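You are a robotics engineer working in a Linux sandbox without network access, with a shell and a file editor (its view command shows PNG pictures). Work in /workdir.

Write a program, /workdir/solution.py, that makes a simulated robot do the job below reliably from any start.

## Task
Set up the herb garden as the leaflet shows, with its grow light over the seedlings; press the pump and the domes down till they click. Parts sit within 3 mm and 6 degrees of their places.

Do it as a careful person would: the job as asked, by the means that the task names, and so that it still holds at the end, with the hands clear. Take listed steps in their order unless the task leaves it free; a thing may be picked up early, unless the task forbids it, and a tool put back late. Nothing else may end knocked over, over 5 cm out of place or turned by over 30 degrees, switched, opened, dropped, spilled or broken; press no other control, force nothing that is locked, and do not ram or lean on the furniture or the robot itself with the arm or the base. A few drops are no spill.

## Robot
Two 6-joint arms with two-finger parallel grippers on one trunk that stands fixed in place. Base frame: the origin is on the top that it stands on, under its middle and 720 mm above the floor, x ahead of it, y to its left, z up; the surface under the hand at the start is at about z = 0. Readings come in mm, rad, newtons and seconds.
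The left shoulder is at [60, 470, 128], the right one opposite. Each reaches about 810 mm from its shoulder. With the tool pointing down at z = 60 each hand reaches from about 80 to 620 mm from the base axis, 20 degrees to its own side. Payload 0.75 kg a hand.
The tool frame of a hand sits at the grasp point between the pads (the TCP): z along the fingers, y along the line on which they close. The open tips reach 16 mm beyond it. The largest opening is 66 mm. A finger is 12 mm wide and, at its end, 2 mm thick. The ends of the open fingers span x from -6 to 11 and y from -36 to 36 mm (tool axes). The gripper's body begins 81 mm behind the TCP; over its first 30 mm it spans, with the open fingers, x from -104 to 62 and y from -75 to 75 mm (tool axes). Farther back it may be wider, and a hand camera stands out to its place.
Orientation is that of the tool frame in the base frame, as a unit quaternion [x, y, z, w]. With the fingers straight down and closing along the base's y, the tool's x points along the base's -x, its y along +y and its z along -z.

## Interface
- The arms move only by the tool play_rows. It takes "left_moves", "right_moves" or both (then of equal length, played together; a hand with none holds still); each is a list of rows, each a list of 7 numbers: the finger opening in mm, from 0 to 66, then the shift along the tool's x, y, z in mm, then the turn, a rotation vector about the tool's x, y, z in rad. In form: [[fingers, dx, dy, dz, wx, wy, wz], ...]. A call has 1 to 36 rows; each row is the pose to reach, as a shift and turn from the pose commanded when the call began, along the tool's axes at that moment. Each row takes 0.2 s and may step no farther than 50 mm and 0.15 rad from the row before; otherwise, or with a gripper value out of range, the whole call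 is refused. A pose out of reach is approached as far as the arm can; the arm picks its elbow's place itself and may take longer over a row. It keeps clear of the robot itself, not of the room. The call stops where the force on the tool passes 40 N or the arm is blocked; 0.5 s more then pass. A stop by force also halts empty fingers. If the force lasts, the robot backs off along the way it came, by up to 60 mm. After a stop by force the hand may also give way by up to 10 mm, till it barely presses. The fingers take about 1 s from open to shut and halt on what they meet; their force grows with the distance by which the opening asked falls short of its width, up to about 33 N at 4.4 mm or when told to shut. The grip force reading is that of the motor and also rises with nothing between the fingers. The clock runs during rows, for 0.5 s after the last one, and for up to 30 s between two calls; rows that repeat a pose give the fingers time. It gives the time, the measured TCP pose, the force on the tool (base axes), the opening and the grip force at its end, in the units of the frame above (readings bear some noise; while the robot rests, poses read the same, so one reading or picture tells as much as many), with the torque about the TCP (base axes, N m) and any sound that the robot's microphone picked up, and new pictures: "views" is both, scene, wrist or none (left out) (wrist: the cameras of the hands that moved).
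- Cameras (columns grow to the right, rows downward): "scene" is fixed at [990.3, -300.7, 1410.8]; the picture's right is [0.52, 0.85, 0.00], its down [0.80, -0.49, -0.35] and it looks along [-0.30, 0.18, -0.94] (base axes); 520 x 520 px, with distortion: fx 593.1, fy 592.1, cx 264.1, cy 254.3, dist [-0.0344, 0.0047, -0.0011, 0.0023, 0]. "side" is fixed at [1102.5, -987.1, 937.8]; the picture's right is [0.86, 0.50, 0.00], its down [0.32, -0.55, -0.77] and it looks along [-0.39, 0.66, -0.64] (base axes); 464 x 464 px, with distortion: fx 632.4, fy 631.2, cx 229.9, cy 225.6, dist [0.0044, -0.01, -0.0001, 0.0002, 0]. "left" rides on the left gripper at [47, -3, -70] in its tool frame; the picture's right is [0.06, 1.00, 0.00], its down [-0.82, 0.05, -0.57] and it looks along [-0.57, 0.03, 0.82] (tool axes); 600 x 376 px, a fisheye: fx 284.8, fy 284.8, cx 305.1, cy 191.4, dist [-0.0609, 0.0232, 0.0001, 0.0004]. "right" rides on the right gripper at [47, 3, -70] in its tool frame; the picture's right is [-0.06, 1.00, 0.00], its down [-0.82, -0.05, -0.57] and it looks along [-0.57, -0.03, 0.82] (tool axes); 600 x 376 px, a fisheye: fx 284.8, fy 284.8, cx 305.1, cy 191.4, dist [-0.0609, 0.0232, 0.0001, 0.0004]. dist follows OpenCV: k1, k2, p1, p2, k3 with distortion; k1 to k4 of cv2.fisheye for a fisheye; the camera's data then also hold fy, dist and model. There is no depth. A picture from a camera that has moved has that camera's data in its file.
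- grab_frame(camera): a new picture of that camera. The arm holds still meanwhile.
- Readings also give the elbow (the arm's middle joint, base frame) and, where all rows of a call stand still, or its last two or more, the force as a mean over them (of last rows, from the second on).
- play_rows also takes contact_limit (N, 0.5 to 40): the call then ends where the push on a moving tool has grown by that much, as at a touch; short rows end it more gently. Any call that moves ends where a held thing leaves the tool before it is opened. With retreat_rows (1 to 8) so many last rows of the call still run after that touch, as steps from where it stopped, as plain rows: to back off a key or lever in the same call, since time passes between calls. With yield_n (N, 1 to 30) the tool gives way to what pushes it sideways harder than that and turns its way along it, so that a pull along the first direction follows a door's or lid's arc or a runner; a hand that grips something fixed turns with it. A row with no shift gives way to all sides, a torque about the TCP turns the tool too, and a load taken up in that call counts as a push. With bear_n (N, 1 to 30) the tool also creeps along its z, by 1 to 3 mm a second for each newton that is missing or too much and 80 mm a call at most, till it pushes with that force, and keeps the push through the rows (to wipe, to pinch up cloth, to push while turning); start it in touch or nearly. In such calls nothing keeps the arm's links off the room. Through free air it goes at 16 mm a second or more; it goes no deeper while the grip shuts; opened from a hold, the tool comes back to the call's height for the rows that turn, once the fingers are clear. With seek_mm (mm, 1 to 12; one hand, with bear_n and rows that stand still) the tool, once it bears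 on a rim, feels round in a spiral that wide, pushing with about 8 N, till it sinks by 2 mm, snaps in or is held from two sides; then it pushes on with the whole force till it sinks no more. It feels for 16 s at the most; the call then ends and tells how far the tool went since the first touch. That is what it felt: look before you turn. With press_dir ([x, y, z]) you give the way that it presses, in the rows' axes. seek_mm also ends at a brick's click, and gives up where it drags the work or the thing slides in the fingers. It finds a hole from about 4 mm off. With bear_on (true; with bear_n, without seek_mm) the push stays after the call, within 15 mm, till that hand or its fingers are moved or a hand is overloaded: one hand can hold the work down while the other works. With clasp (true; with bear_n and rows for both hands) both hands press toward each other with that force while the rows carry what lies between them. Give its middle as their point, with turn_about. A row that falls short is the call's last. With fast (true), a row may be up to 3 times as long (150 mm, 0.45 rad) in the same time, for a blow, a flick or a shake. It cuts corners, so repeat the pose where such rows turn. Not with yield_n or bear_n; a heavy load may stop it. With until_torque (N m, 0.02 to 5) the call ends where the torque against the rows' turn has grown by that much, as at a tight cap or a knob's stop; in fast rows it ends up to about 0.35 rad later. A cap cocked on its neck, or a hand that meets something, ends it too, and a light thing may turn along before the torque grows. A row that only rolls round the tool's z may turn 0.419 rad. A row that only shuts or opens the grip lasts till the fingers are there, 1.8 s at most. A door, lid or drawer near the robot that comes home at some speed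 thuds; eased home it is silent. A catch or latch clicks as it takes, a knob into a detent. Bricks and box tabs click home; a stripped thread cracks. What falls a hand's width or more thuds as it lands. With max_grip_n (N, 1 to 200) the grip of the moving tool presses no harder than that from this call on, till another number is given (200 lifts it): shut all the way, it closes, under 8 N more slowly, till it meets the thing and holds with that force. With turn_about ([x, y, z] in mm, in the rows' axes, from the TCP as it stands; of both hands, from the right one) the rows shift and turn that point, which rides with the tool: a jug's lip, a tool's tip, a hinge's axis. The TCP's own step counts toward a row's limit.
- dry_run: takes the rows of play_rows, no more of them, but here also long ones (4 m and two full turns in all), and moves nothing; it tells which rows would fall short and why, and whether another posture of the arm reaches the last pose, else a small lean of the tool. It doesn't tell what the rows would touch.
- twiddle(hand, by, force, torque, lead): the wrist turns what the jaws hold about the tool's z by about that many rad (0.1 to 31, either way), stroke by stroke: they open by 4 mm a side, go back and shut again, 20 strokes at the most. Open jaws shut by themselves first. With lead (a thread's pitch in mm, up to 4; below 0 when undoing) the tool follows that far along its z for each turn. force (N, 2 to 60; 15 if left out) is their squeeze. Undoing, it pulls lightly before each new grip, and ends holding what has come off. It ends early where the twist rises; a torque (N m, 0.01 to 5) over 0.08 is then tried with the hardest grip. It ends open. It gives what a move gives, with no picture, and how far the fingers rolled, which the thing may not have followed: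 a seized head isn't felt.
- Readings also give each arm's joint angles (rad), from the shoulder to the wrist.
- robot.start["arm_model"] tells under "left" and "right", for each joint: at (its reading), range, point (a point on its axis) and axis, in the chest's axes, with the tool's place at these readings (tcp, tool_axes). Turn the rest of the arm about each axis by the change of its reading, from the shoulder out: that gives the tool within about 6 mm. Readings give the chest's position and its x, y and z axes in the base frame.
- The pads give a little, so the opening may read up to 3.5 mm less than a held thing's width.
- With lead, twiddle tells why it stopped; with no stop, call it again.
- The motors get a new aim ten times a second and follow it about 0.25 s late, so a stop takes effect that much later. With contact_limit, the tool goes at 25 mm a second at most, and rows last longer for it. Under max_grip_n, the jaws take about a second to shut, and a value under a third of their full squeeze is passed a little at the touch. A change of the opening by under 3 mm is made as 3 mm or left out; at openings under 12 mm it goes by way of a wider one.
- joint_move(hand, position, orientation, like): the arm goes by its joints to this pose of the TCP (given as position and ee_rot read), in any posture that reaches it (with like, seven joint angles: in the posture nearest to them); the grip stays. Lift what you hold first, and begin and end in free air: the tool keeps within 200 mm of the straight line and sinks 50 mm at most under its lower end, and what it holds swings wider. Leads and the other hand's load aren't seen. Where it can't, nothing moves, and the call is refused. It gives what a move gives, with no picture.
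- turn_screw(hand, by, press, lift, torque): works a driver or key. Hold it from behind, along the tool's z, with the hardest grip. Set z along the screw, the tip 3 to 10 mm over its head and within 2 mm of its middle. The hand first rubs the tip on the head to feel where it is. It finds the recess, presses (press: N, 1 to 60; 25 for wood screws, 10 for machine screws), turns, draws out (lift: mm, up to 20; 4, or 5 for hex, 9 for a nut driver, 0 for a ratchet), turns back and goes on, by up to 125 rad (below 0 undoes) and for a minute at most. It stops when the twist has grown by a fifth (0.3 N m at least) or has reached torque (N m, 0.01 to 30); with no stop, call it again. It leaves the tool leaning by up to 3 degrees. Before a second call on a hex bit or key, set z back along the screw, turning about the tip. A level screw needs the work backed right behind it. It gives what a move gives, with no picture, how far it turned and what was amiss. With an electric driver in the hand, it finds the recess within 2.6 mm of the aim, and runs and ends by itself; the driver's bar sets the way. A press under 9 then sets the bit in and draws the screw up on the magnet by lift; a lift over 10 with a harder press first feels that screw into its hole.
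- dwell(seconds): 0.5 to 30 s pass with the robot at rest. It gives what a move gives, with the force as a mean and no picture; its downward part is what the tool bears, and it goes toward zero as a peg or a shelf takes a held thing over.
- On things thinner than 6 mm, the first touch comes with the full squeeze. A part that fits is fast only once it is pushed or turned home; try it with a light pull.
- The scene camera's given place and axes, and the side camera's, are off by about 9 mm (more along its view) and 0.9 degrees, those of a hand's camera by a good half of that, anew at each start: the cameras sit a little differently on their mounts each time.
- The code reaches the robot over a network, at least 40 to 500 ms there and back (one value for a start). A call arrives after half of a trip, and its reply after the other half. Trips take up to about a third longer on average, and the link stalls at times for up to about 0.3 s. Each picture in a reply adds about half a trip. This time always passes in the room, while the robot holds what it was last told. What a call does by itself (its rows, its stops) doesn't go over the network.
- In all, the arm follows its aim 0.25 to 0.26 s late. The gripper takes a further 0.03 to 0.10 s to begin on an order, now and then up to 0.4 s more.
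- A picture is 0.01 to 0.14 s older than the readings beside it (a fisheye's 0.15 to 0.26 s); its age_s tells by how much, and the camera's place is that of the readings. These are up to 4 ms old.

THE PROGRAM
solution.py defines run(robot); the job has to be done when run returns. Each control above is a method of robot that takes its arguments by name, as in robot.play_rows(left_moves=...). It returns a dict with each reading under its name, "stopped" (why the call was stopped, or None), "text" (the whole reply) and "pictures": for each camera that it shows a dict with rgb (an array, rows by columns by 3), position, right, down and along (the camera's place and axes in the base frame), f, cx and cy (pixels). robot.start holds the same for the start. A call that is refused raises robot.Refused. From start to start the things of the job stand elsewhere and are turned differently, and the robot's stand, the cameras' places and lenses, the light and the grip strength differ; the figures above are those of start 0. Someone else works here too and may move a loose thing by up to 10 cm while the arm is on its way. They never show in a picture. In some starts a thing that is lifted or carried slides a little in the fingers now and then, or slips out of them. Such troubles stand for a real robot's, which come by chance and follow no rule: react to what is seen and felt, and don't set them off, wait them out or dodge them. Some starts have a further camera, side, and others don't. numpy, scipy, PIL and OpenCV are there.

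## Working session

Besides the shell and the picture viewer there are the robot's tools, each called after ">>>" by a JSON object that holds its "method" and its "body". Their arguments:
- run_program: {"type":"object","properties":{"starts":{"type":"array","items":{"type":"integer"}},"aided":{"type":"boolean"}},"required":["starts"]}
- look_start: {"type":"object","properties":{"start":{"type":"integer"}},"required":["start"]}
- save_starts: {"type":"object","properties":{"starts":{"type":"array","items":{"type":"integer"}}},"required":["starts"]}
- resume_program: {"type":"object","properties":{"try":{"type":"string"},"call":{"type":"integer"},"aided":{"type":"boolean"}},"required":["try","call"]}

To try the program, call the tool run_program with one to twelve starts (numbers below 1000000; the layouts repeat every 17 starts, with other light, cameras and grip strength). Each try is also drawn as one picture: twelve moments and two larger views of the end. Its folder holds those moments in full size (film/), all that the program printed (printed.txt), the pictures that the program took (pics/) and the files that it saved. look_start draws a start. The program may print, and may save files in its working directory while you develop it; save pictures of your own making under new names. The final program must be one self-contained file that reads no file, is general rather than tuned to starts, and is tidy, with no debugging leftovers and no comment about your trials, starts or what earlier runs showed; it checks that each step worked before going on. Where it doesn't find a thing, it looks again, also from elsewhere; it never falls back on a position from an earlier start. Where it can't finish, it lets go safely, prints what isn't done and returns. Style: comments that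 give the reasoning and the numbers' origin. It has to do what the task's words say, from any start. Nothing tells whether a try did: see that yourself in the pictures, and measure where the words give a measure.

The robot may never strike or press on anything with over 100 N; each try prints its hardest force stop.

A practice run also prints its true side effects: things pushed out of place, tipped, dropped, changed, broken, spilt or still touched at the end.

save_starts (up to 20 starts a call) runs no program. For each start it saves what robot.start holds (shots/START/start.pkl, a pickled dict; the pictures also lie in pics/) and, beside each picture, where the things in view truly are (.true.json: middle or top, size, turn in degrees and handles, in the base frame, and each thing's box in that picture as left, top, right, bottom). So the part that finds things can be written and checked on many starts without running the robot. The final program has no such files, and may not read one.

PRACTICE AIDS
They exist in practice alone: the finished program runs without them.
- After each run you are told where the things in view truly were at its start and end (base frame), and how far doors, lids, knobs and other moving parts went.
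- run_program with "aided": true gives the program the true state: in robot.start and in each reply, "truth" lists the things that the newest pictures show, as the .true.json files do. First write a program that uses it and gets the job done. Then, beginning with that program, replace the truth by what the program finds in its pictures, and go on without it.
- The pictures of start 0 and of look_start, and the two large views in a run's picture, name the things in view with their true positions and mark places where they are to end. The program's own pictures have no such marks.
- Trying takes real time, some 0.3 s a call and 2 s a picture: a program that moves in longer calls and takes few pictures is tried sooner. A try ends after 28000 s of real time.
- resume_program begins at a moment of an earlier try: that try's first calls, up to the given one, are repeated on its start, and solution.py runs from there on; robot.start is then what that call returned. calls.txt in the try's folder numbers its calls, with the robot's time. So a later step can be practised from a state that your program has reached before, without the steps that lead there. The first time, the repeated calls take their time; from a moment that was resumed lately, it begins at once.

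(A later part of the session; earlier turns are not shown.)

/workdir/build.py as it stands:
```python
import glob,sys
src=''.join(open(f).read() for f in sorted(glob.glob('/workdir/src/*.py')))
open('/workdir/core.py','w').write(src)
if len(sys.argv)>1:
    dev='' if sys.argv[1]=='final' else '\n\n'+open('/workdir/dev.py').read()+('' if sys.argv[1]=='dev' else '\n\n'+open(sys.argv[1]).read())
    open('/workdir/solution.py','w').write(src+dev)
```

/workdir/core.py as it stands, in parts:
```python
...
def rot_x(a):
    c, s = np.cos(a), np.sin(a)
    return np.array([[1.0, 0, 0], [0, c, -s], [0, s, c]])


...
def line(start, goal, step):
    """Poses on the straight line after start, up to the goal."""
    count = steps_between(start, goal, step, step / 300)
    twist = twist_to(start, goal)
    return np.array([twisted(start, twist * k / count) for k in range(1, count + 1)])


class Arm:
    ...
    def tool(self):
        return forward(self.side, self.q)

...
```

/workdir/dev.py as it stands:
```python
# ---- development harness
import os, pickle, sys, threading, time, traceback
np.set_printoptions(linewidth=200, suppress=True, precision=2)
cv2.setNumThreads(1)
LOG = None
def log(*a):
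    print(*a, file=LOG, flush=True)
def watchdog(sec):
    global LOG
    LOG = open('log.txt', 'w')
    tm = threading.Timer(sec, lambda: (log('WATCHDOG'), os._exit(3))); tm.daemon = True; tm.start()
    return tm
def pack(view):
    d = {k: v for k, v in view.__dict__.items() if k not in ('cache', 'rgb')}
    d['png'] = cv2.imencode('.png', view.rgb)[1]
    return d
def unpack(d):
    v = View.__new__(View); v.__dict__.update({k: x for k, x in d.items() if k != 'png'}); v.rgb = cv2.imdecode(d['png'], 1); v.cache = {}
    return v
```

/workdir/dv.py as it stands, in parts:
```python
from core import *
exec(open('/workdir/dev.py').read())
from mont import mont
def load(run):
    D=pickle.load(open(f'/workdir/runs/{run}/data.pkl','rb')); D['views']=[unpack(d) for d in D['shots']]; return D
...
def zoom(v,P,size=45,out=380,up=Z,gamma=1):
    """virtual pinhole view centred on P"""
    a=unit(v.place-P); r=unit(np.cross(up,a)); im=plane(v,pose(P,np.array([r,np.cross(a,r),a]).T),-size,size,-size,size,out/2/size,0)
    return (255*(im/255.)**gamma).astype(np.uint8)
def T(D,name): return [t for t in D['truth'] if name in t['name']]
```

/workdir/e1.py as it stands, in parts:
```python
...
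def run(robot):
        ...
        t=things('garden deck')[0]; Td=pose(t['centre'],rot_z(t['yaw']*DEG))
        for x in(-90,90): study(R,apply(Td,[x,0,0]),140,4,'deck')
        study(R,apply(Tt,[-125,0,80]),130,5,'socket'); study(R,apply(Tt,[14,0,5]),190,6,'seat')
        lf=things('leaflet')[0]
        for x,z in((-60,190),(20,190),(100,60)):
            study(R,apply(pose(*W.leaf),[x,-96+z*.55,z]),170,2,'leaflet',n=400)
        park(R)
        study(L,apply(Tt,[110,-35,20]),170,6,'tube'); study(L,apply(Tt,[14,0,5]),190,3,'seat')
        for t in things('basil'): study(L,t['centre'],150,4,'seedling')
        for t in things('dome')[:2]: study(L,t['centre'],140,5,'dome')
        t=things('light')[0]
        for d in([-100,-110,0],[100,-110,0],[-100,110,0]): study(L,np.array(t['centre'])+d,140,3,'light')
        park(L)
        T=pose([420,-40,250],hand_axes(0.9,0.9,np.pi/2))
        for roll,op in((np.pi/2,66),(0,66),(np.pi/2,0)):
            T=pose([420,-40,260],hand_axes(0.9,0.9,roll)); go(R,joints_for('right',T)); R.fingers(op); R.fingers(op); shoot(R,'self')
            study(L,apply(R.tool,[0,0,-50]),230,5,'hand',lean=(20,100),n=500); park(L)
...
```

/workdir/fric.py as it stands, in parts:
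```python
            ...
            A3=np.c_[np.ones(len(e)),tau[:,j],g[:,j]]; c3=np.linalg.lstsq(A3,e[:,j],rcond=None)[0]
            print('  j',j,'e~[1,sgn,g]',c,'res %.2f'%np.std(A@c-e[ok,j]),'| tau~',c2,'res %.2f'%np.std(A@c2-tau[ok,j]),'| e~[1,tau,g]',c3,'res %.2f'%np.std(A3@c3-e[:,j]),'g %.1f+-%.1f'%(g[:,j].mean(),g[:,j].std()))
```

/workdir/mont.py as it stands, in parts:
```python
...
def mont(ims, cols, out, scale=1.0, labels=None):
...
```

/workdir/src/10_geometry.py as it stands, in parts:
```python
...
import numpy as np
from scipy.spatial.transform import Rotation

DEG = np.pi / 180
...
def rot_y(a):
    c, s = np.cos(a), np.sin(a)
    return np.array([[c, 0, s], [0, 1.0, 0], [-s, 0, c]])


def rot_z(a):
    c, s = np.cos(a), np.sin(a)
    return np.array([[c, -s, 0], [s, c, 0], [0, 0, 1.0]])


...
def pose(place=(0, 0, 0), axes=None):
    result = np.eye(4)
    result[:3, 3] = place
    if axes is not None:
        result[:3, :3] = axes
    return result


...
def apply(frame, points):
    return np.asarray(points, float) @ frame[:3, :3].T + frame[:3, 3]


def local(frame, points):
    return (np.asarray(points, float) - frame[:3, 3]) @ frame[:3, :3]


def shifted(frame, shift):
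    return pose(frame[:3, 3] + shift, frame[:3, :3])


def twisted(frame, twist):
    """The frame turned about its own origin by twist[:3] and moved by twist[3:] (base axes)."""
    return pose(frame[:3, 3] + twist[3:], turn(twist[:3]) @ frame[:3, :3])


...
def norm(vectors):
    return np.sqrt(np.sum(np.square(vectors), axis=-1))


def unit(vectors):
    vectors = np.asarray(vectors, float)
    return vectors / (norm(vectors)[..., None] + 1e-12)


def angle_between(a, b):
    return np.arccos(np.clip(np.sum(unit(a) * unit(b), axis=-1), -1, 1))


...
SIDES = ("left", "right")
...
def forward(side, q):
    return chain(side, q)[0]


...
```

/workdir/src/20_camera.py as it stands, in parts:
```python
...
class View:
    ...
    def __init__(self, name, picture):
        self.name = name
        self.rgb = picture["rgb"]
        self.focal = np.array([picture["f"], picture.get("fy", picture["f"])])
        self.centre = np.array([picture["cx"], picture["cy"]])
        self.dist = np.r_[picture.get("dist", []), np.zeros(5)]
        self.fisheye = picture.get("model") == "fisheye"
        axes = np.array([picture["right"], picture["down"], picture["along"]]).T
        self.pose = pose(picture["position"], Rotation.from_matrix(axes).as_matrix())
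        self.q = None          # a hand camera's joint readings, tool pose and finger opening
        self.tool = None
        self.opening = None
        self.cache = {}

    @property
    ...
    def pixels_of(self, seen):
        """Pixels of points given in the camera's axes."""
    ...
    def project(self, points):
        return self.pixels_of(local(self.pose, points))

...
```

```bash
cd /workdir && cat > src/50_shapes.py <<'E'


# ------------------------------------------------------------------ shapes

class Shape:
    """A rigid thing as convex solids, for collisions and for what hides what, and as edges to fit."""

    def __init__(self):
        self.planes = np.zeros((0, 4))      # outward normal and offset of each face, solid by solid
        self.starts = []                    # each solid's first face
        self.colours = []                   # and its colour
        self.corners = np.zeros((0, 3))
        self.skin = np.zeros((0, 3))        # points on the surface, for when the thing is moved
        # For each point on an edge: place, direction, the two faces' normals, the radius of its
        # rounding, colour, the solid that it belongs to, and whether it shows only as an outline.
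        self.edges = np.zeros((0, 16))

    def solid(self, corners, colour="dark", pitch=10):
        hull = ConvexHull(corners)
        self.starts.append(len(self.planes))
        self.colours.append(COLOURS.index(colour))
        self.planes = np.vstack([self.planes, np.unique(hull.equations.round(4), axis=0)])
        self.corners = np.vstack([self.corners, corners])
        points = []
        for a, b, c in hull.points[hull.simplices]:
            count = int(max(norm(b - a), norm(c - a), norm(c - b)) / pitch * 2) + 1
            i, j = np.triu_indices(count + 1)
            points.append(a + np.outer(i, b - a) / count + np.outer(count - j, c - a) / count)
        points = np.vstack([hull.points[hull.vertices], *points])
        self.skin = np.vstack([self.skin, points[np.unique(np.round(points / pitch), axis=0, return_index=True)[1]]])
        return self

    def edge(self, points, direction, normal_a, normal_b, colour, rounding=0.0, smooth=False, owner=None):
        vectors = np.broadcast_arrays(points, direction, normal_a, normal_b)
        rest = [rounding, COLOURS.index(colour), len(self.starts) - 1 if owner is None else owner, smooth]
        self.edges = np.vstack([self.edges, np.c_[np.hstack(vectors), np.tile(rest, (len(points), 1))]])

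    def box(self, low, high, colour="dark", rounding=0.0, solid=True, spacing=None, pitch=10):
        ends = np.array([low, high], float)
        if solid:
            self.solid(np.array(list(itertools.product(*ends.T))), colour, pitch)
        for along in range(3) if spacing else ():
            length = ends[1, along] - ends[0, along]
            count = max(1, round((length - 2 * rounding) / spacing))
            for side_a, side_b in itertools.product((0, 1), repeat=2):
                a, b = (along + 1) % 3, (along + 2) % 3
                normal_a, normal_b = np.eye(3)[a] * (2 * side_a - 1), np.eye(3)[b] * (2 * side_b - 1)
                points = np.zeros((count, 3))
                points[:, along] = ends[0, along] + rounding + (length - 2 * rounding) * (np.arange(count) + 0.5) / count
                points[:, a], points[:, b] = ends[side_a, a], ends[side_b, b]
                self.edge(points - rounding * (normal_a + normal_b), np.eye(3)[along], normal_a, normal_b,
                          colour, rounding, owner=None if solid else -1)
        return self

    def revolved(self, profile, colour, centre=(0, 0), solid=True, rings=None, rounding=0.0):
        """A body round an upright axis; the profile lists (radius, height) from the bottom up."""
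        profile, centre = np.array(profile, float), np.r_[centre, 0]
        if solid:
            angles = np.arange(12) * np.pi / 6
            self.solid(np.array([centre + [1.02 * r * np.cos(a), 1.02 * r * np.sin(a), z] for r, z in profile for a in angles]), colour)
        owner = None if solid else -1
        slopes = unit(np.diff(profile, axis=0))
        normals = np.vstack([[0, -1], slopes[:, ::-1] * [1, -1], [0, 1]])

        def spun(vector, angles):
            return np.c_[vector[0] * np.cos(angles), vector[0] * np.sin(angles), np.full(len(angles), vector[1])]

        for k in range(len(profile)) if rings is None else rings:
            count = int(np.clip(2.5 * profile[k, 0], 16, 48))
            angles = np.arange(count) * 2 * np.pi / count
            inset = rounding * (normals[k] + normals[k + 1]) / (1 + normals[k] @ normals[k + 1])
            self.edge(centre + spun(profile[k] - inset, angles), spun([1, 0], angles + np.pi / 2), spun(normals[k], angles),
                      spun(normals[k + 1], angles), colour, rounding, 0 < k < len(profile) - 1, owner)
        angles = np.arange(36) * np.pi / 18
        for k, slope in enumerate(slopes):
            count = round(norm(profile[k + 1] - profile[k]) / 3.5)
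            for share in (np.arange(count) + 0.5) / max(count, 1):
                self.edge(centre + spun(profile[k] + share * (profile[k + 1] - profile[k]), angles), spun(slope, angles),
                          spun(normals[k + 1], angles - np.pi / 36), spun(normals[k + 1], angles + np.pi / 36), colour, 0, True, owner)
        return self

    def round_hole(self, centre, radius, face, colour):
        """The rim of a hole in a face that looks up (1) or down (-1)."""
        count = int(np.clip(2.5 * radius, 16, 40))
        angles = np.arange(count) * 2 * np.pi / count
        out = np.c_[np.cos(angles), np.sin(angles), np.zeros(count)]
        self.edge(centre + radius * out, np.cross(Z, out), -out, face * Z, colour)
        return self

    def square_hole(self, centre, half, colour, spacing, owner=None):
        for out in (X, -X, Y, -Y):
            along = np.cross(Z, out)
            reach, length = np.abs(out[:2]) @ half, np.abs(along[:2]) @ half - 1.5
            count = round(2 * length / spacing)
            points = centre + reach * out + np.outer((2 * np.arange(count) + 1) / count - 1, along) * length
            self.edge(points, along, -out, Z, colour, owner=owner)
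        return self

    def distance(self, points):
        """At least how far points lie outside the shape."""
        return np.maximum.reduceat(points @ self.planes[:, :3].T + self.planes[:, 3], self.starts, axis=-1).min(-1)

    def crossings(self, eye, points):
        """Where the lines from the eye (0) through the points (1) enter each solid; inf for a miss."""
        slope = (points - eye) @ self.planes[:, :3].T + 1e-9
        at = -(self.planes[:, :3] @ eye + self.planes[:, 3]) / slope
        enter = np.maximum.reduceat(np.where(slope < 0, at, 0), self.starts, axis=1)
        leave = np.minimum.reduceat(np.where(slope > 0, at, np.inf), self.starts, axis=1)
        return np.where(enter < leave, enter, np.inf)


class Thing:
    """A shape at a pose."""

    def __init__(self, kind, frame, shape=None):
        self.kind, self.pose = kind, frame
        self.shape = shape or SHAPES[kind]
        self.middle = (self.shape.corners.min(0) + self.shape.corners.max(0)) / 2
        self.radius = norm(self.shape.corners - self.middle).max()

    @property
    def centre(self):
        return apply(self.pose, self.middle)

    def distance(self, points, cap):
        """How far the points lie outside; only distances under the cap are worked out."""
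        result = np.full(points.shape[:-1], float(cap))
        low, high = self.shape.corners.min(0) - cap, self.shape.corners.max(0) + cap
        own = local(self.pose, points)
        near = ((own > low) & (own < high)).all(-1)
        if near.any():
            result[near] = np.minimum(self.shape.distance(own[near]), cap)
        return result

    def in_sight_lines(self, eye, points):
        rays, to_middle = unit(points - eye), self.centre - eye
        along = np.maximum(rays @ to_middle, 0)
        return to_middle @ to_middle - along ** 2 < self.radius ** 2
E
cat > src/60_vision.py <<'E'


# ------------------------------------------------------------------ vision

def ramp(value, zero, one):
    return np.clip((value - zero) / (one - zero), 0, 1)


def likeness(colour, tint):
    """How much (0 to 1) tints look like a colour. A tint is log(red / green), log(blue / green) and
    the brightness over that of the table, whose wood reads about (0.25, -0.31, 1)."""
    red, blue, bright = tint[..., 0], tint[..., 1], tint[..., 2]
    warm = red - blue
    grey = ramp(warm, 0.26, 0.1) * ramp(red, -0.26, -0.16) * ramp(blue, 0.35, 0.2)
    if colour == "dark":
        return grey * ramp(bright, 1.15, 0.85)
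    if colour == "white":
        return grey * ramp(bright, 0.7, 1.1)
    if colour == "glass":
        return ramp(warm, 0.42, 0.22) * ramp(red, -0.26, -0.16) * ramp(bright, 0.7, 1.1)
    if colour == "peat":
        return ramp(warm, 0.08, 0.2) * ramp(warm, 0.6, 0.42) * ramp(bright, 0.9, 0.62)
    if colour == "mint":
        return ramp(red, -0.12, -0.26) * ramp(blue, -0.46, -0.34) * ramp(blue, 0.02, -0.07)
    if colour == "leaf":
        return ramp(red, -0.12, -0.3) * ramp(blue, -0.32, -0.48)
    if colour == "red":
        return ramp(red, 0.42, 0.7)
    if colour == "blue":
        return ramp(blue, 0.18, 0.36) * ramp(red, -0.1, -0.25)
    return np.full(red.shape, 0.5)      # bare metal mirrors whatever is near


def tints(view):
    """The picture's tints, with the camera's colour cast and exposure taken out by the table's wood."""
    if "tints" not in view.cache:
        logs = np.log(cv2.GaussianBlur(view.rgb.astype(np.float32), (0, 0), 0.7) + 6)
        tint = np.stack([logs[..., 0] - logs[..., 1], logs[..., 2] - logs[..., 1], np.exp(logs[..., 1])], -1)
        some = tint[::6, ::6].reshape(-1, 3)
        wood = some[(some[:, 0] > 0.1) & (some[:, 0] < 0.45) & (some[:, 1] < -0.15)]
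        tint[..., :2] -= view.cast
        tint[..., 2] /= np.clip(np.median(wood[:, 2]), 80, 150) if len(wood) > 100 else 115
        view.cache["tints"] = tint
    return view.cache["tints"]


def sample(image, pixels):
    flat = pixels.reshape(-1, pixels.shape[-2], 2).astype(np.float32)
    values = cv2.remap(image, flat, None, cv2.INTER_LINEAR, borderMode=cv2.BORDER_REPLICATE)
    return values.reshape(pixels.shape[:-1] + image.shape[2:])


def in_picture(view, points, border=4):
    seen = local(view.pose, points)
    pixels = view.pixels_of(seen)
    inside = ((pixels > border) & (pixels < np.array(view.rgb.shape[1::-1]) - border - 1)).all(-1)
    return inside & (seen[..., 2] > 0.57 * norm(seen))      # the fisheye's circle ends at about 58 degrees


def hidden(eye, points, things):
    """Which points the things hide from the eye."""
    result = np.zeros(len(points), bool)
    for thing in things:
        near = thing.in_sight_lines(eye, points) & ~result
        if near.any():
            entry = thing.shape.crossings(local(thing.pose, eye), local(thing.pose, points[near])).min(1)
            result[near] = (1 - entry) * norm(points[near] - eye) > 2
    return result


def contour(shape, frame, view, others):
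    """The visible points of a shape's edges: their places, the directions across them (outward),
    their colours, and whether the same colour lies beyond."""
    eye = local(frame, view.place)
    edges = shape.edges
    sight = unit(eye - edges[:, :3])
    facing_a, facing_b = np.sum(edges[:, 6:9] * sight, 1), np.sum(edges[:, 9:12] * sight, 1)
    crease = (np.minimum(facing_a, facing_b) > 0.15) & (edges[:, 15] == 0) & (edges[:, 12] < 1)
    chosen = np.flatnonzero(((facing_a > 0) != (facing_b > 0)) | crease)
    edges, sight, crease = edges[chosen], sight[chosen], crease[chosen]
    out = np.cross(edges[:, 3:6], sight)
    usable = norm(out) > 0.3
    out = unit(out) * np.sign(np.sum(out * (edges[:, 6:9] + edges[:, 9:12]), 1))[:, None]
    points = edges[:, :3] + out * edges[:, 12:13]
    entry = shape.crossings(eye, points + out * np.where(crease, 0, 1.0)[:, None])
    entry[edges[:, 14:15] == np.arange(entry.shape[1])] = np.inf
    usable &= (entry.min(1) - 1) * norm(points - eye) > np.where(crease, -1.5, 0.5)
    alike = crease | (np.isfinite(entry.min(1)) & (np.array(shape.colours)[entry.argmin(1)] == edges[:, 13]))
    points, out = apply(frame, points), out @ frame[:3, :3].T
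    usable &= in_picture(view, points)
    margin = out * (3 * norm(points - view.place) / view.focal[0])[:, None]
    for probe in (points + margin, points - margin):
        usable[usable] = ~hidden(view.place, probe[usable], others)
    return points[usable], out[usable], edges[usable, 13].astype(int), alike[usable], chosen[usable]


def edge_offsets(view, points, out, colours, alike, reach):
    """How far outward (mm) of each contour point the picture's edge lies, the size of a pixel there,
    and how clear (0 to 1) the edge is. The search goes so many mm either way."""
    pixel = norm(points - view.place) / view.focal[0]
    span = max(2.5, reach / np.median(pixel))
    step = max(0.5, span / 16)
    offsets = np.arange(-round((span + 2) / step), round((span + 2) / step) + 1) * step
    tint = sample(tints(view), view.project(points[:, None] + out[:, None] * (pixel[:, None] * offsets)[..., None]))
    like = np.zeros(tint.shape[:2])
    for colour in set(colours):
        like[colours == colour] = likeness(COLOURS[colour], tint[colours == colour])
    root = np.sqrt(tint[..., 2:]) * np.exp(0.5 * np.concatenate([tint[..., :2], 0 * tint[..., :1]], -1))
    gap = max(1, round(1.75 / step))
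    slope = norm(np.gradient(root, axis=1))[:, gap:-gap] / step
    inside, outside = like[:, :-2 * gap], like[:, 2 * gap:]
    fitting = np.where(alike[:, None], 0.4 * np.maximum(inside, outside), inside * (1 - 0.7 * outside))
    clear = slope / (slope + 0.04) * fitting
    peak = (slope[:, 1:-1] >= slope[:, :-2]) & (slope[:, 1:-1] > slope[:, 2:])
    offsets = offsets[gap:-gap]
    score = clear[:, 1:-1] * peak * np.exp(-0.5 * (offsets[1:-1] / span) ** 2)
    rows, best = np.arange(len(points)), score.argmax(1) + 1
    before, at, after = slope[rows, best - 1], slope[rows, best], slope[rows, best + 1]
    fine = np.clip(0.5 * (before - after) / np.minimum(before - 2 * at + after, -1e-9), -0.5, 0.5)
    return (offsets[best] + fine * step) * pixel, pixel, clear[rows, best] * (score.max(1) > 0)
E
cat > src/55_parts.py <<'E'
E
python3 - <<'E'
s=open('/workdir/src/10_geometry.py').read()
s=s.replace("from scipy.spatial.transform import Rotation","from scipy.spatial import ConvexHull\nfrom scipy.spatial.transform import Rotation")
open('/workdir/src/10_geometry.py','w').write(s)
s=open('/workdir/src/50_shapes.py').read()
s=s.replace("class Shape:",'COLOURS = ["dark", "white", "glass", "peat", "mint", "leaf", "red", "blue", "metal"]\n\n\nclass Shape:',1)
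open('/workdir/src/50_shapes.py','w').write(s)
s=open('/workdir/src/20_camera.py').read()
s=s.replace("        self.cache = {}\n","        self.cast = np.zeros(2)\n        self.cache = {}\n")
open('/workdir/src/20_camera.py','w').write(s)
E
python3 build.py
cat > geo.py <<'E'
# offline geometry fit
from dv import *
def finger_shape(opening):
    s=Shape()
    for sg in(1,-1):
        g=opening/2
        s.solid(np.array([[x,sg*(g+y),z] for z,xs,ys in((16,(-4,9),(0,2)),(0,(-9,12),(0.5,8)),(-42,(-25,23),(4,26)),(-55,(-30,28),(5,27)),(-80,(-24,24),(5,27))) for x in xs for y in ys]))
    return s
def tank(p):
    s=Shape(); L,W,H,w=p['L'],p['W'],p['H'],p['w']
    s.box((-L+2,-W+2,0),(L-2,W-2,p['floor']),'white')
    for sg in(1,-1):
        s.box((-L+1,*sorted((sg*(W-w+.5),sg*(W-.5)))[:1],0),(L-1,max(sg*(W-w+.5),sg*(W-.5)),H-.5),'white')
        s.box((min(sg*(L-w+.5),sg*(L-.5)),-W+1,0),(max(sg*(L-w+.5),sg*(L-.5)),W-1,H-.5),'white')
    n=len(s.edges); s.box((-L,-W,0),(L,W,H),'white',solid=False,spacing=7)
    e=s.edges[n:]; s.edges=np.vstack([s.edges[:n],e[(np.abs(e[:,5])<.5)&(e[:,2]>5)&((np.abs(e[:,0])<L-6)|(np.abs(e[:,1])<W-6))]])
    s.square_hole(np.array([0,0,H]),np.array([L-w,W-w]),'white',7,-1)
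    a=p['so']; s.box((p['sx']-a,p['sy']-a,0),(p['sx']+a,p['sy']+a,p['sh']),'white',rounding=.9,spacing=3.9)
    s.square_hole(np.array([p['sx'],p['sy'],p['sh']]),np.array([p['si']]*2),'white',3.1)
    s.box((p['px']-p['pl'],p['py']-p['pw'],p['floor']),(p['px']+p['pl'],p['py']+p['pw'],p['ph']),'mint',spacing=3.9)
    s.square_hole(np.array([p['px'],p['py'],p['ph']]),np.array([p['pl'],p['pw']])-p['pt'],'mint',3.1)
    s.revolved([(p['tr'],p['floor']),(p['tr'],p['th'])],'red',(p['tx'],p['ty']))
    s.round_hole(np.array([p['tx'],p['ty'],p['th']]),p['ti'],1,'red')
    return s
def pump(p):
    return Shape().box((-p['L'],-p['W'],0),(p['L'],p['W'],p['H']),'dark',rounding=p['ro'],spacing=2.9).revolved([(p['r'],p['H']),(p['r'],p['top'])],'blue',(p['nx'],p['ny']))
def float_(p):
    return Shape().revolved([(p['R'],0),(p['R'],p['h'])],'white',rounding=1.5).revolved([(p['r'],p['h']),(p['r'],p['top'])],'red',rounding=2.5)
def pot(p):
    return Shape().revolved([(p['r0'],0),(p['r1'],p['f0'])],'dark').revolved([(p['rf'],p['f0']),(p['rf'],p['f1'])],'dark').revolved([(p['rc0'],p['f1']),(p['rc'],p['H'])],'dark').round_hole(Z*p['H'],p['ri'],1,'dark')
def plug(p):
    return Shape().revolved([(p['r0'],0),(p['r1'],p['z1']),(p['r2'],p['H'])],'peat',rounding=1)
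def dome(p):
    return Shape().revolved([(p['r0'],0),(p['r1'],p['z1']),(p['r2'],p['z2']),(p['r3'],p['z3'])],'glass',solid=False,rings=[0,1,2]).revolved([(p['rk'],p['z3']),(p['rk'],p['H'])],'mint',rounding=1)
def deck(p):
    s=Shape().box((-p['L'],-p['W'],0),(p['L'],p['W'],p['t']),'mint',spacing=7)
    for z,f in((0,-1),(p['t'],1)):
        for k in(-1,0,1): s.round_hole(np.array([k*p['pitch']+p['hx'],p['hy'],z]),p['R'],f,'mint')
        s.round_hole(np.array([p['sx'],p['sy'],z]),p['r'],f,'mint')
    for sg in(1,-1): s.box((sg*p['tx']-p['tt'],p['ty']-p['tw'],p['t']),(sg*p['tx']+p['tt'],p['ty']+p['tw'],p['H']),'mint',rounding=.9,spacing=3.9)
    return s
def light(p):  # post along z, foot at origin, bar along +x
    return Shape().box((-p['a'],-p['a'],0),(p['a'],p['a'],p['h']),'metal',spacing=6.1).box((-p['b0'],-p['bw'],p['h']),(p['b1'],p['bw'],p['H']),'white',rounding=1.5,spacing=6.1)
def overlay(shape,F,v,P,size,others=(),reach=3,gamma=.8,out=320):
    a=unit(v.place-P); r=unit(np.cross(Z,a)); G=pose(P,np.array([r,np.cross(a,r),a]).T)
    im=zoom(v,P,size,out,gamma=gamma); pts,o,c,al,_=contour(shape,F,v,others)
    if len(pts):
        d,px,cl=edge_offsets(v,pts,o,c,al,reach)
        def pr(Q):
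            l=local(G,Q); e=local(G,v.place); h=e+(l-e)*(e[2]/(e[2]-l[:,2]))[:,None]; return (np.c_[h[:,0]+size,size-h[:,1]]*out/2/size).astype(int)
        for a_,b_,k,x in zip(pr(pts),pr(pts+o*d[:,None]),cl,al):
            if k>.1: cv2.line(im,tuple(a_),tuple(b_),(0,0,255))
            cv2.circle(im,tuple(a_),1,(255,255,0) if x else (0,255,255),-1)
    return im
def fit(make,p,groups,free,sched=(6,4,3,2,1.5,1.2,1,1),stand=None,viewsd=0.5):
    """groups: list of [pose, views, standing?]"""
    names=list(free); p=dict(p); allv=[v for g in groups for v in g[1]]; nv=len(allv); VT=np.zeros((nv,3)); p0=dict(p)
    for reach in sched:
        S=make(p); dS=[]
        for k in names:
            for h in(1e-3,-1e-3):
                e=make({**p,k:p[k]+h}).edges
                if e.shape==S.edges.shape: dS.append((e[:,[0,1,2,12]]-S.edges[:,[0,1,2,12]])/h); break
        N=len(names)+6*len(groups)+3*nv; H=np.zeros((N,N)); b=np.zeros(N); res=[]; iv=0
        for gi,(F,views,st) in enumerate(groups):
            o=len(names)+6*gi
            for v in views:
                Fv=shifted(F,VT[iv]); ov=len(names)+6*len(groups)+3*iv; iv+=1
                pts,out,c,al,idx=contour(S,Fv,v,[Thing('f',v.tool,finger_shape(v.opening))]+getattr(v,'others',[]))
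                if not len(pts): continue
                d,px,cl=edge_offsets(v,pts,out,c,al,reach); J=np.zeros((len(pts),N))
                for k,e in enumerate(dS): J[:,k]=np.sum((e[idx,:3]@F[:3,:3].T)*out,1)+e[idx,3]
                J[:,o:o+3]=np.cross(pts-F[:3,3],out); J[:,o+3:o+6]=out; J[:,ov:ov+3]=out
                w=cl/(px**2+.1)/(1+(d/(reach*.4))**2); H+=J.T@(J*w[:,None]); b+=J.T@(w*d); res+=list(d[cl>.2])
            if st is not None:
                t=np.cross(F[:3,2],Z); H[o,o]+=1e8; H[o+1,o+1]+=1e8; b[o:o+2]+=1e8*t[:2]
                if st is not True: H[o+5,o+5]+=1e3; b[o+5]+=1e3*(st-F[2,3])
        dg=np.r_[[.3]*len(names),([100]*3+[.01]*3)*len(groups),[viewsd**-2]*3*nv]; b[-3*nv:]-=VT.ravel()/viewsd**2; b[:len(names)]+=.3*np.array([p0[k]-p[k] for k in names])
        x=np.linalg.solve(H+np.diag(dg),b); VT+=x[-3*nv:].reshape(-1,3)
        for k,n in enumerate(names): p[n]+=x[k]
        for gi,g in enumerate(groups): g[0]=twisted(g[0],x[len(names)+6*gi:][:6])
    print(make.__name__,{k:round(float(p[k]),1) for k in p},'res %.2f'%(1.48*np.median(np.abs(res))),'view sd',VT.std(0))
    for g in groups: print('   at',g[0][:3,3],'yaw %.1f tilt %.1f'%(np.arctan2(g[0][1,0],g[0][0,0])/DEG,angle_between(g[0][:3,2],Z)/DEG))
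    return p
def relocate(D,E):
    for v in D['views']:
        if v.name in SIDES:
            v.tool=forward(v.name,v.q+E[v.name][:6]); v.pose=v.tool@twisted(D['mounts'][v.name],E[v.name][6:])
        v.cast=np.array([-.02,0.])
E
cat > /tmp/t.py <<'E'
import sys; sys.path.insert(0,'/workdir')
from geo import *
D=load('005_start0'); V=D['views']; relocate(D,pickle.load(open('runs/005_start0/err.pkl','rb')))
tag=lambda t:[v for v in V if v.tag==t]
ims=[]
def show(make,p,G,mid,size,n=3,gamma=.8):
    for F,vs,_ in G:
        for v in vs[:n]: ims.append(overlay(make(p),F,v,apply(F,mid),size,[Thing('f',v.tool,finger_shape(v.opening))],1.5,gamma))
p=dict(L=20,W=15,H=22,ro=2,r=4,top=31,nx=0,ny=0); G=[[pose([576,-405,8],rot_z(178*DEG)),tag('pump'),True]]; p=fit(pump,p,G,p); show(pump,p,G,[0,0,15],32)
p=dict(R=10.5,h=17,r=3.5,top=105); G=[[pose([570,-290,8]),tag('float'),True]]; p=fit(float_,p,G,p); show(float_,p,G,[0,0,52],60,2)
def lying(c,yaw,tilt,h): 
    a=np.array([np.cos(yaw)*np.sin(tilt),np.sin(yaw)*np.sin(tilt),np.cos(tilt)]); return pose(c-a*h,rot_z(yaw)@rot_y(tilt))
p=dict(r0=16,r1=23,f0=40,f1=43,rf=27.5,rc0=24,rc=24,H=55,ri=21.5); P=tag('pot'); best=[]
G=[]
for c,vs in(([633,-505,23],P[4:8]),([495,-522,23],P[8:12])):
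    sc=[]
    for yaw in np.arange(36)*10*DEG:
        F=lying(np.array(c),yaw,76*DEG,27.5); sc.append((sum((lambda r:r[2].sum())(edge_offsets(v,*contour(pot(p),F,v,[])[:4],2)) for v in vs[:3]),yaw))
    G.append([lying(np.array(c),max(sc)[1],76*DEG,27.5),vs,None]); print(max(sc)[1]/DEG)
G.append([pose([510,-252,8]),[V[i] for i in(44,45,46,47,48,54)],True])
p=fit(pot,p,G,p); show(pot,p,G,[0,0,27],42,3)
p=dict(r0=11,r1=18,z1=40,r2=18.5,H=55); P=tag('seedling'); G=[[pose([543,308,8]),P[4:8],True],[pose([626,424,0]),P[8:12],True]]; p=fit(plug,p,G,p); show(plug,p,G,[0,0,37],45,3)
p=dict(r0=26.5,r1=26.5,z1=30,r2=19,z2=46,r3=10,z3=50,rk=6.5,H=61); P=tag('dome'); G=[[pose([461,240,8]),P[:5],True]]; p=fit(dome,p,G,p); show(dome,p,G,[0,0,30],42,4)
mont(ims,6,'view/b.png')
E
OMP_NUM_THREADS=1 python3 /tmp/t.py
```

```text
pump {'L': 19.7, 'W': 14.7, 'H': 23.3, 'ro': 2.5, 'r': 4.2, 'top': 30.7, 'nx': -0.0, 'ny': -0.1} res 0.13 view sd [0.23 0.2  0.13]
   at [ 581.53 -406.8    11.28] yaw 177.7 tilt 0.0
float_ {'R': 10.7, 'h': 16.8, 'r': 3.7, 'top': 103.3} res 0.26 view sd [0.59 0.23 0.19]
   at [ 576.33 -291.87   12.04] yaw -1.5 tilt 0.0
330.0
280.0
pot {'r0': 14.3, 'r1': 23.5, 'f0': 39.1, 'f1': 40.2, 'rf': 27.5, 'rc0': 26.3, 'rc': 23.4, 'H': 54.3, 'ri': 20.9} res 0.71 view sd [0.3  0.22 0.21]
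   at [ 615.86 -490.8    18.49] yaw -6.1 tilt 74.9
   at [ 498.4  -496.07   19.51] yaw -109.2 tilt 77.2
   at [ 515.67 -253.78   10.73] yaw 4.3 tilt 0.0
plug {'r0': 12.7, 'r1': 19.1, 'z1': 38.9, 'r2': 19.0, 'H': 49.5} res 0.25 view sd [0.25 0.16 0.14]
   at [548.91 303.05  12.3 ] yaw 4.3 tilt 0.0
   at [628.37 420.47   6.91] yaw 2.7 tilt 0.0
dome {'r0': 23.8, 'r1': 24.3, 'z1': 30.0, 'r2': 17.2, 'z2': 45.8, 'r3': 10.1, 'z3': 49.7, 'rk': 6.0, 'H': 61.4} res 0.57 view sd [0.1  0.18 0.16]
   at [465.41 236.39  10.24] yaw 11.1 tilt 0.0
```

View /workdir/view/b.png

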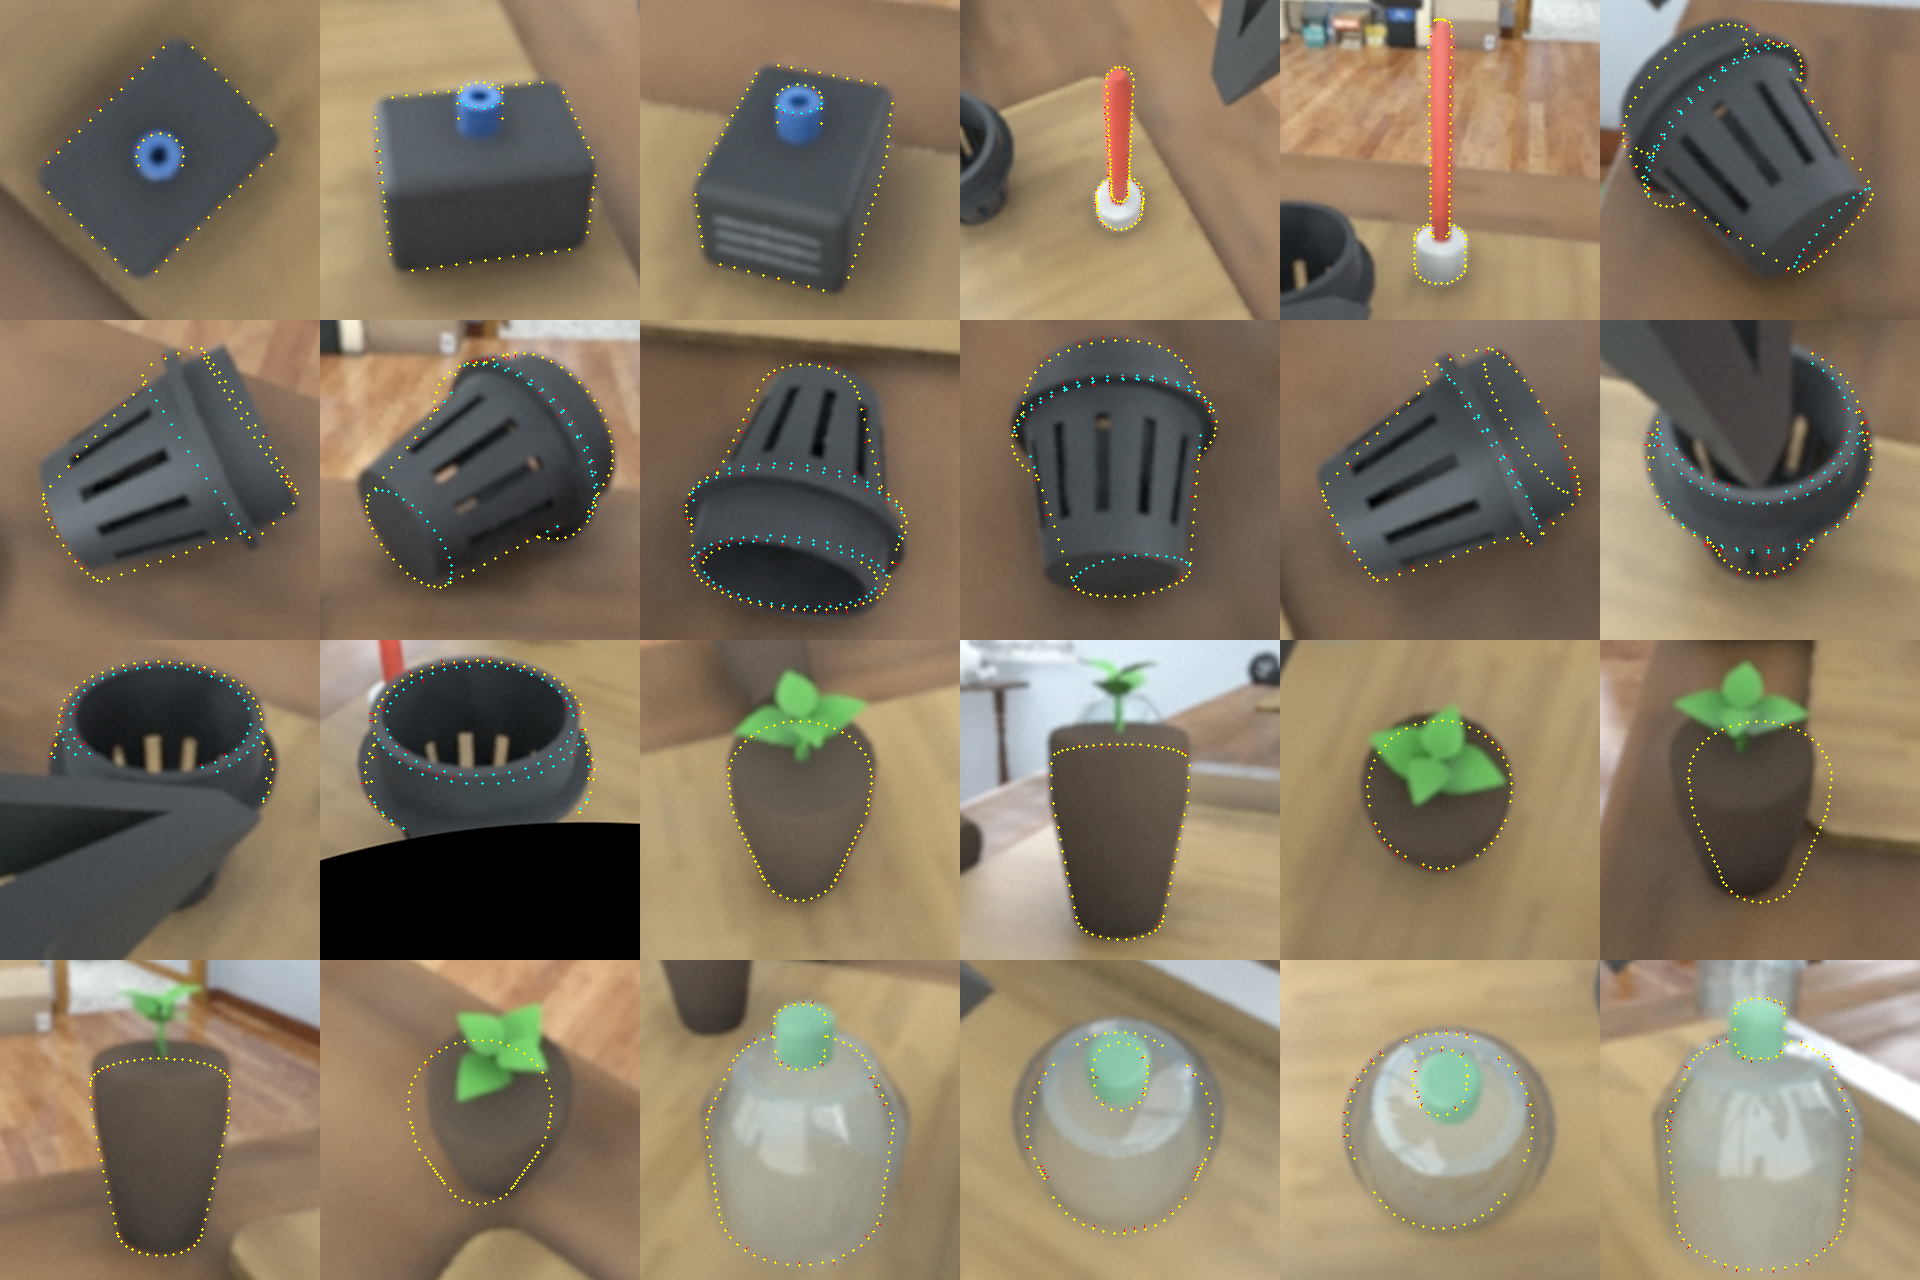

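```bash
cd /workdir && cat > /tmp/t.py <<'E'
import sys; sys.path.insert(0,'/workdir')
from geo import *
D=load('005_start0'); V=D['views']; relocate(D,pickle.load(open('runs/005_start0/err.pkl','rb')))
tag=lambda t:[v for v in V if v.tag==t]
ims=[]; o=np.array([6,-3,3.5])
def show(make,p,G,mid,size,n=3,gamma=.8,sel=None):
    for F,vs,_ in G:
        for v in (vs[:n] if sel is None else [V[i] for i in sel]): ims.append(overlay(make(p),F,v,apply(F,mid),size,[Thing('f',v.tool,finger_shape(v.opening))],1.5,gamma))
def lying(c,yaw,tilt,h): 
    a=np.array([np.cos(yaw)*np.sin(tilt),np.sin(yaw)*np.sin(tilt),np.cos(tilt)]); return pose(c-a*h,rot_z(yaw)@rot_y(tilt))
p=dict(r0=15,r1=23,f0=40,f1=43,rf=27.5,rc0=24,rc=24,H=55,ri=21.5); P=tag('pot'); G=[]
for c,vs in(([633,-505,23],P[4:8]),([495,-522,23],P[8:12])):
    sc=[]
    for yaw in np.arange(72)*5*DEG:
        F=lying(o+c,yaw,76*DEG,27.5); sc.append((sum((lambda r:r[2].sum())(edge_offsets(v,*contour(pot(p),F,v,[])[:4],2)) for v in vs[:3]),yaw))
    G.append([lying(o+c,max(sc)[1],76*DEG,27.5),vs,None])
G.append([pose(o+[510,-252,8]),[V[i] for i in(44,45,46,47,48,54)],True])
S=(3,3,2.5,2,2,1.5,1.5,1.2,1,1)
fit(pot,p,G,[],S); p=fit(pot,p,G,p,S); show(pot,p,G[:2],[0,0,27],42,3)
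p=dict(r0=12.5,r1=19,z1=40,r2=19,H=55); P=tag('seedling'); G=[[pose(o+[543,306,8]),P[4:8],True],[pose(o+[626,422,0]),P[8:12],True]]; fit(plug,p,G,[],S); p=fit(plug,p,G,p,S); show(plug,p,G,[0,0,37],45,1)
p=dict(r0=26.5,r1=26.5,z1=32,r2=19,z2=46,r3=10,z3=50,rk=7,H=61); P=tag('dome'); G=[[pose(o+[461,238,8]),P[:5],True]]; fit(dome,p,G,[],S);p=fit(dome,p,G,p,S); show(dome,p,G,[0,0,30],42,4)
p=dict(L=120.5,W=53.5,t=4,pitch=70,hx=0,hy=0,R=24.5,sx=105,sy=-38,r=5.5,tx=111,ty=0,tt=2.5,tw=15,H=22); G=[[pose(o+[387,-341,15],rot_z(90*DEG)),tag('deck')+tag('cal')[12:],True]]; fit(deck,p,G,[],S); p=fit(deck,p,G,p,(4,4,3)+S); show(deck,p,G,[100,0,0],60,sel=[53,54,55])
p=dict(a=9,h=200,H=212,b0=9,b1=228,bw=9); R=rot_z(89*DEG)@rot_x(-90*DEG); F=pose(o+[456,287,17],R); F=shifted(F,-R@[109.5,0,106]); G=[[F,tag('light')+tag('cal')[:12],None]]; print(R)
fit(light,p,G,[],S); p=fit(light,p,G,p,S); show(light,p,G,[0,0,200],45,sel=[105,106]); show(light,p,G,[0,0,10],45,sel=[109])
p=dict(L=125,W=57.5,H=85,w=3,floor=3,so=14,si=10.5,sx=-139,sy=0,sh=85,px=0,py=0,pl=24,pw=19,ph=9,pt=3,tr=15,ti=12.5,th=28,tx=105,ty=-38)
F=pose(o+[465,-40,0],rot_z(94*DEG))@pose([14,0,0]); vs=tag('socket')+tag('seat')+tag('tube')+tag('cal')
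G=[[F,vs,True]]; fit(tank,p,G,[],S); p=fit(tank,p,G,[k for k in p if k not in('H','floor')],(4,4,3)+S)
show(tank,p,G,[-139,0,85],30,sel=[58,60]); show(tank,p,G,[0,0,5],40,sel=[62,80]); show(tank,p,G,[105,-38,20],40,sel=[75,78])
for s in SIDES: fit(tank,p,[[G[0][0],[v for v in vs if v.name==s],None]],[],S)
print('true',(pose([465,-40,0],rot_z(94*DEG))@pose([14,0,0]))[:3,3])
mont(ims,6,'view/b.png')
E
OMP_NUM_THREADS=1 python3 /tmp/t.py
```

```text
pot {'r0': 15.0, 'r1': 23.0, 'f0': 40.0, 'f1': 43.0, 'rf': 27.5, 'rc0': 24.0, 'rc': 24.0, 'H': 55.0, 'ri': 21.5} res 0.52 view sd [0.37 0.3  0.26]
   at [ 620.43 -486.49   20.06] yaw -29.3 tilt 77.4
   at [ 503.2  -496.21   19.79] yaw -85.3 tilt 78.0
   at [ 516.51 -253.88    9.79] yaw -1.6 tilt 0.0
pot {'r0': 16.0, 'r1': 23.3, 'f0': 39.9, 'f1': 42.9, 'rf': 27.5, 'rc0': 23.3, 'rc': 23.1, 'H': 54.7, 'ri': 20.3} res 0.28 view sd [0.38 0.26 0.29]
   at [ 620.95 -486.94   19.48] yaw -27.7 tilt 76.2
   at [ 502.99 -497.     19.31] yaw -107.0 tilt 76.4
   at [ 516.53 -253.93   10.93] yaw -5.8 tilt 0.0
plug {'r0': 12.5, 'r1': 19.0, 'z1': 40.0, 'r2': 19.0, 'H': 55.0} res 0.41 view sd [0.5  0.38 0.14]
   at [549.01 303.18  12.96] yaw 2.4 tilt 0.0
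   at [632.7  418.38   5.68] yaw -4.4 tilt 0.0
plug {'r0': 12.9, 'r1': 19.2, 'z1': 38.7, 'r2': 19.1, 'H': 56.1} res 0.16 view sd [0.31 0.25 0.3 ]
   at [549.34 302.48  11.7 ] yaw 4.6 tilt 0.0
   at [633.17 418.32   4.57] yaw -3.0 tilt 0.0
dome {'r0': 26.5, 'r1': 26.5, 'z1': 32.0, 'r2': 19.0, 'z2': 46.0, 'r3': 10.0, 'z3': 50.0, 'rk': 7.0, 'H': 61.0} res 0.45 view sd [0.22 0.46 0.45]
   at [467.37 235.2   10.06] yaw 1.5 tilt 0.0
dome {'r0': 24.3, 'r1': 26.9, 'z1': 29.9, 'r2': 18.3, 'z2': 47.4, 'r3': 10.0, 'z3': 50.3, 'rk': 6.8, 'H': 61.5} res 0.38 view sd [0.22 0.42 0.45]
   at [467.25 235.15   9.8 ] yaw 5.6 tilt 0.0
deck {'L': 120.5, 'W': 53.5, 't': 4.0, 'pitch': 70.0, 'hx': 0.0, 'hy': 0.0, 'R': 24.5, 'sx': 105.0, 'sy': -38.0, 'r': 5.5, 'tx': 111.0, 'ty': 0.0, 'tt': 2.5, 'tw': 15.0, 'H': 22.0} res 0.55 view sd [0.27 0.2  0.19]
   at [ 393.51 -342.33   16.74] yaw 90.1 tilt 0.0
deck {'L': 120.5, 'W': 53.6, 't': 3.2, 'pitch': 67.9, 'hx': -0.0, 'hy': 0.1, 'R': 24.2, 'sx': 102.9, 'sy': -33.0, 'r': 5.0, 'tx': 110.9, 'ty': 0.1, 'tt': 2.8, 'tw': 13.9, 'H': 21.5} res 0.29 view sd [0.29 0.23 0.16]
   at [ 393.48 -342.27   17.53] yaw 90.1 tilt 0.0
[[ 0.02 -0.   -1.  ]
 [ 1.    0.    0.02]
 [ 0.   -1.    0.  ]]
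light {'a': 9.0, 'h': 200.0, 'H': 212.0, 'b0': 9.0, 'b1': 228.0, 'bw': 9.0} res 0.48 view sd [0.2  0.21 0.25]
   at [566.08 170.53  19.53] yaw 88.6 tilt 90.1
light {'a': 9.0, 'h': 197.4, 'H': 213.2, 'b0': 8.4, 'b1': 228.4, 'bw': 8.4} res 0.37 view sd [0.19 0.22 0.25]
   at [566.98 170.48  19.36] yaw 88.6 tilt 90.1
tank {'L': 125.0, 'W': 57.5, 'H': 85.0, 'w': 3.0, 'floor': 3.0, 'so': 14.0, 'si': 10.5, 'sx': -139.0, 'sy': 0.0, 'sh': 85.0, 'px': 0.0, 'py': 0.0, 'pl': 24.0, 'pw': 19.0, 'ph': 9.0, 'pt': 3.0, 'tr': 15.0, 'ti': 12.5, 'th': 28.0, 'tx': 105.0, 'ty': -38.0} res 0.91 view sd [0.44 0.63 0.37]
   at [471.44 -28.67   3.85] yaw 94.2 tilt 0.0
tank {'L': 124.5, 'W': 57.5, 'H': 85.0, 'w': 3.6, 'floor': 3.0, 'so': 14.0, 'si': 10.2, 'sx': -138.0, 'sy': -0.1, 'sh': 85.1, 'px': 0.3, 'py': -0.2, 'pl': 25.1, 'pw': 20.0, 'ph': 8.1, 'pt': 5.0, 'tr': 14.2, 'ti': 11.5, 'th': 28.4, 'tx': 102.6, 'ty': -32.9} res 0.61 view sd [0.43 0.59 0.38]
   at [471.52 -28.77   3.99] yaw 94.1 tilt 0.0
tank {'L': 124.5, 'W': 57.5, 'H': 85.0, 'w': 3.6, 'floor': 3.0, 'so': 14.0, 'si': 10.2, 'sx': -138.0, 'sy': -0.1, 'sh': 85.1, 'px': 0.3, 'py': -0.2, 'pl': 25.1, 'pw': 20.0, 'ph': 8.1, 'pt': 5.0, 'tr': 14.2, 'ti': 11.5, 'th': 28.4, 'tx': 102.6, 'ty': -32.9} res 0.68 view sd [0.19 0.22 0.19]
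   at [470.75 -29.92   3.63] yaw 94.0 tilt 0.3
tank {'L': 124.5, 'W': 57.5, 'H': 85.0, 'w': 3.6, 'floor': 3.0, 'so': 14.0, 'si': 10.2, 'sx': -138.0, 'sy': -0.1, 'sh': 85.1, 'px': 0.3, 'py': -0.2, 'pl': 25.1, 'pw': 20.0, 'ph': 8.1, 'pt': 5.0, 'tr': 14.2, 'ti': 11.5, 'th': 28.4, 'tx': 102.6, 'ty': -32.9} res 0.59 view sd [0.31 0.51 0.3 ]
   at [472.1  -28.07   4.2 ] yaw 94.1 tilt 0.2
true [464.02 -26.03   0.  ]
```

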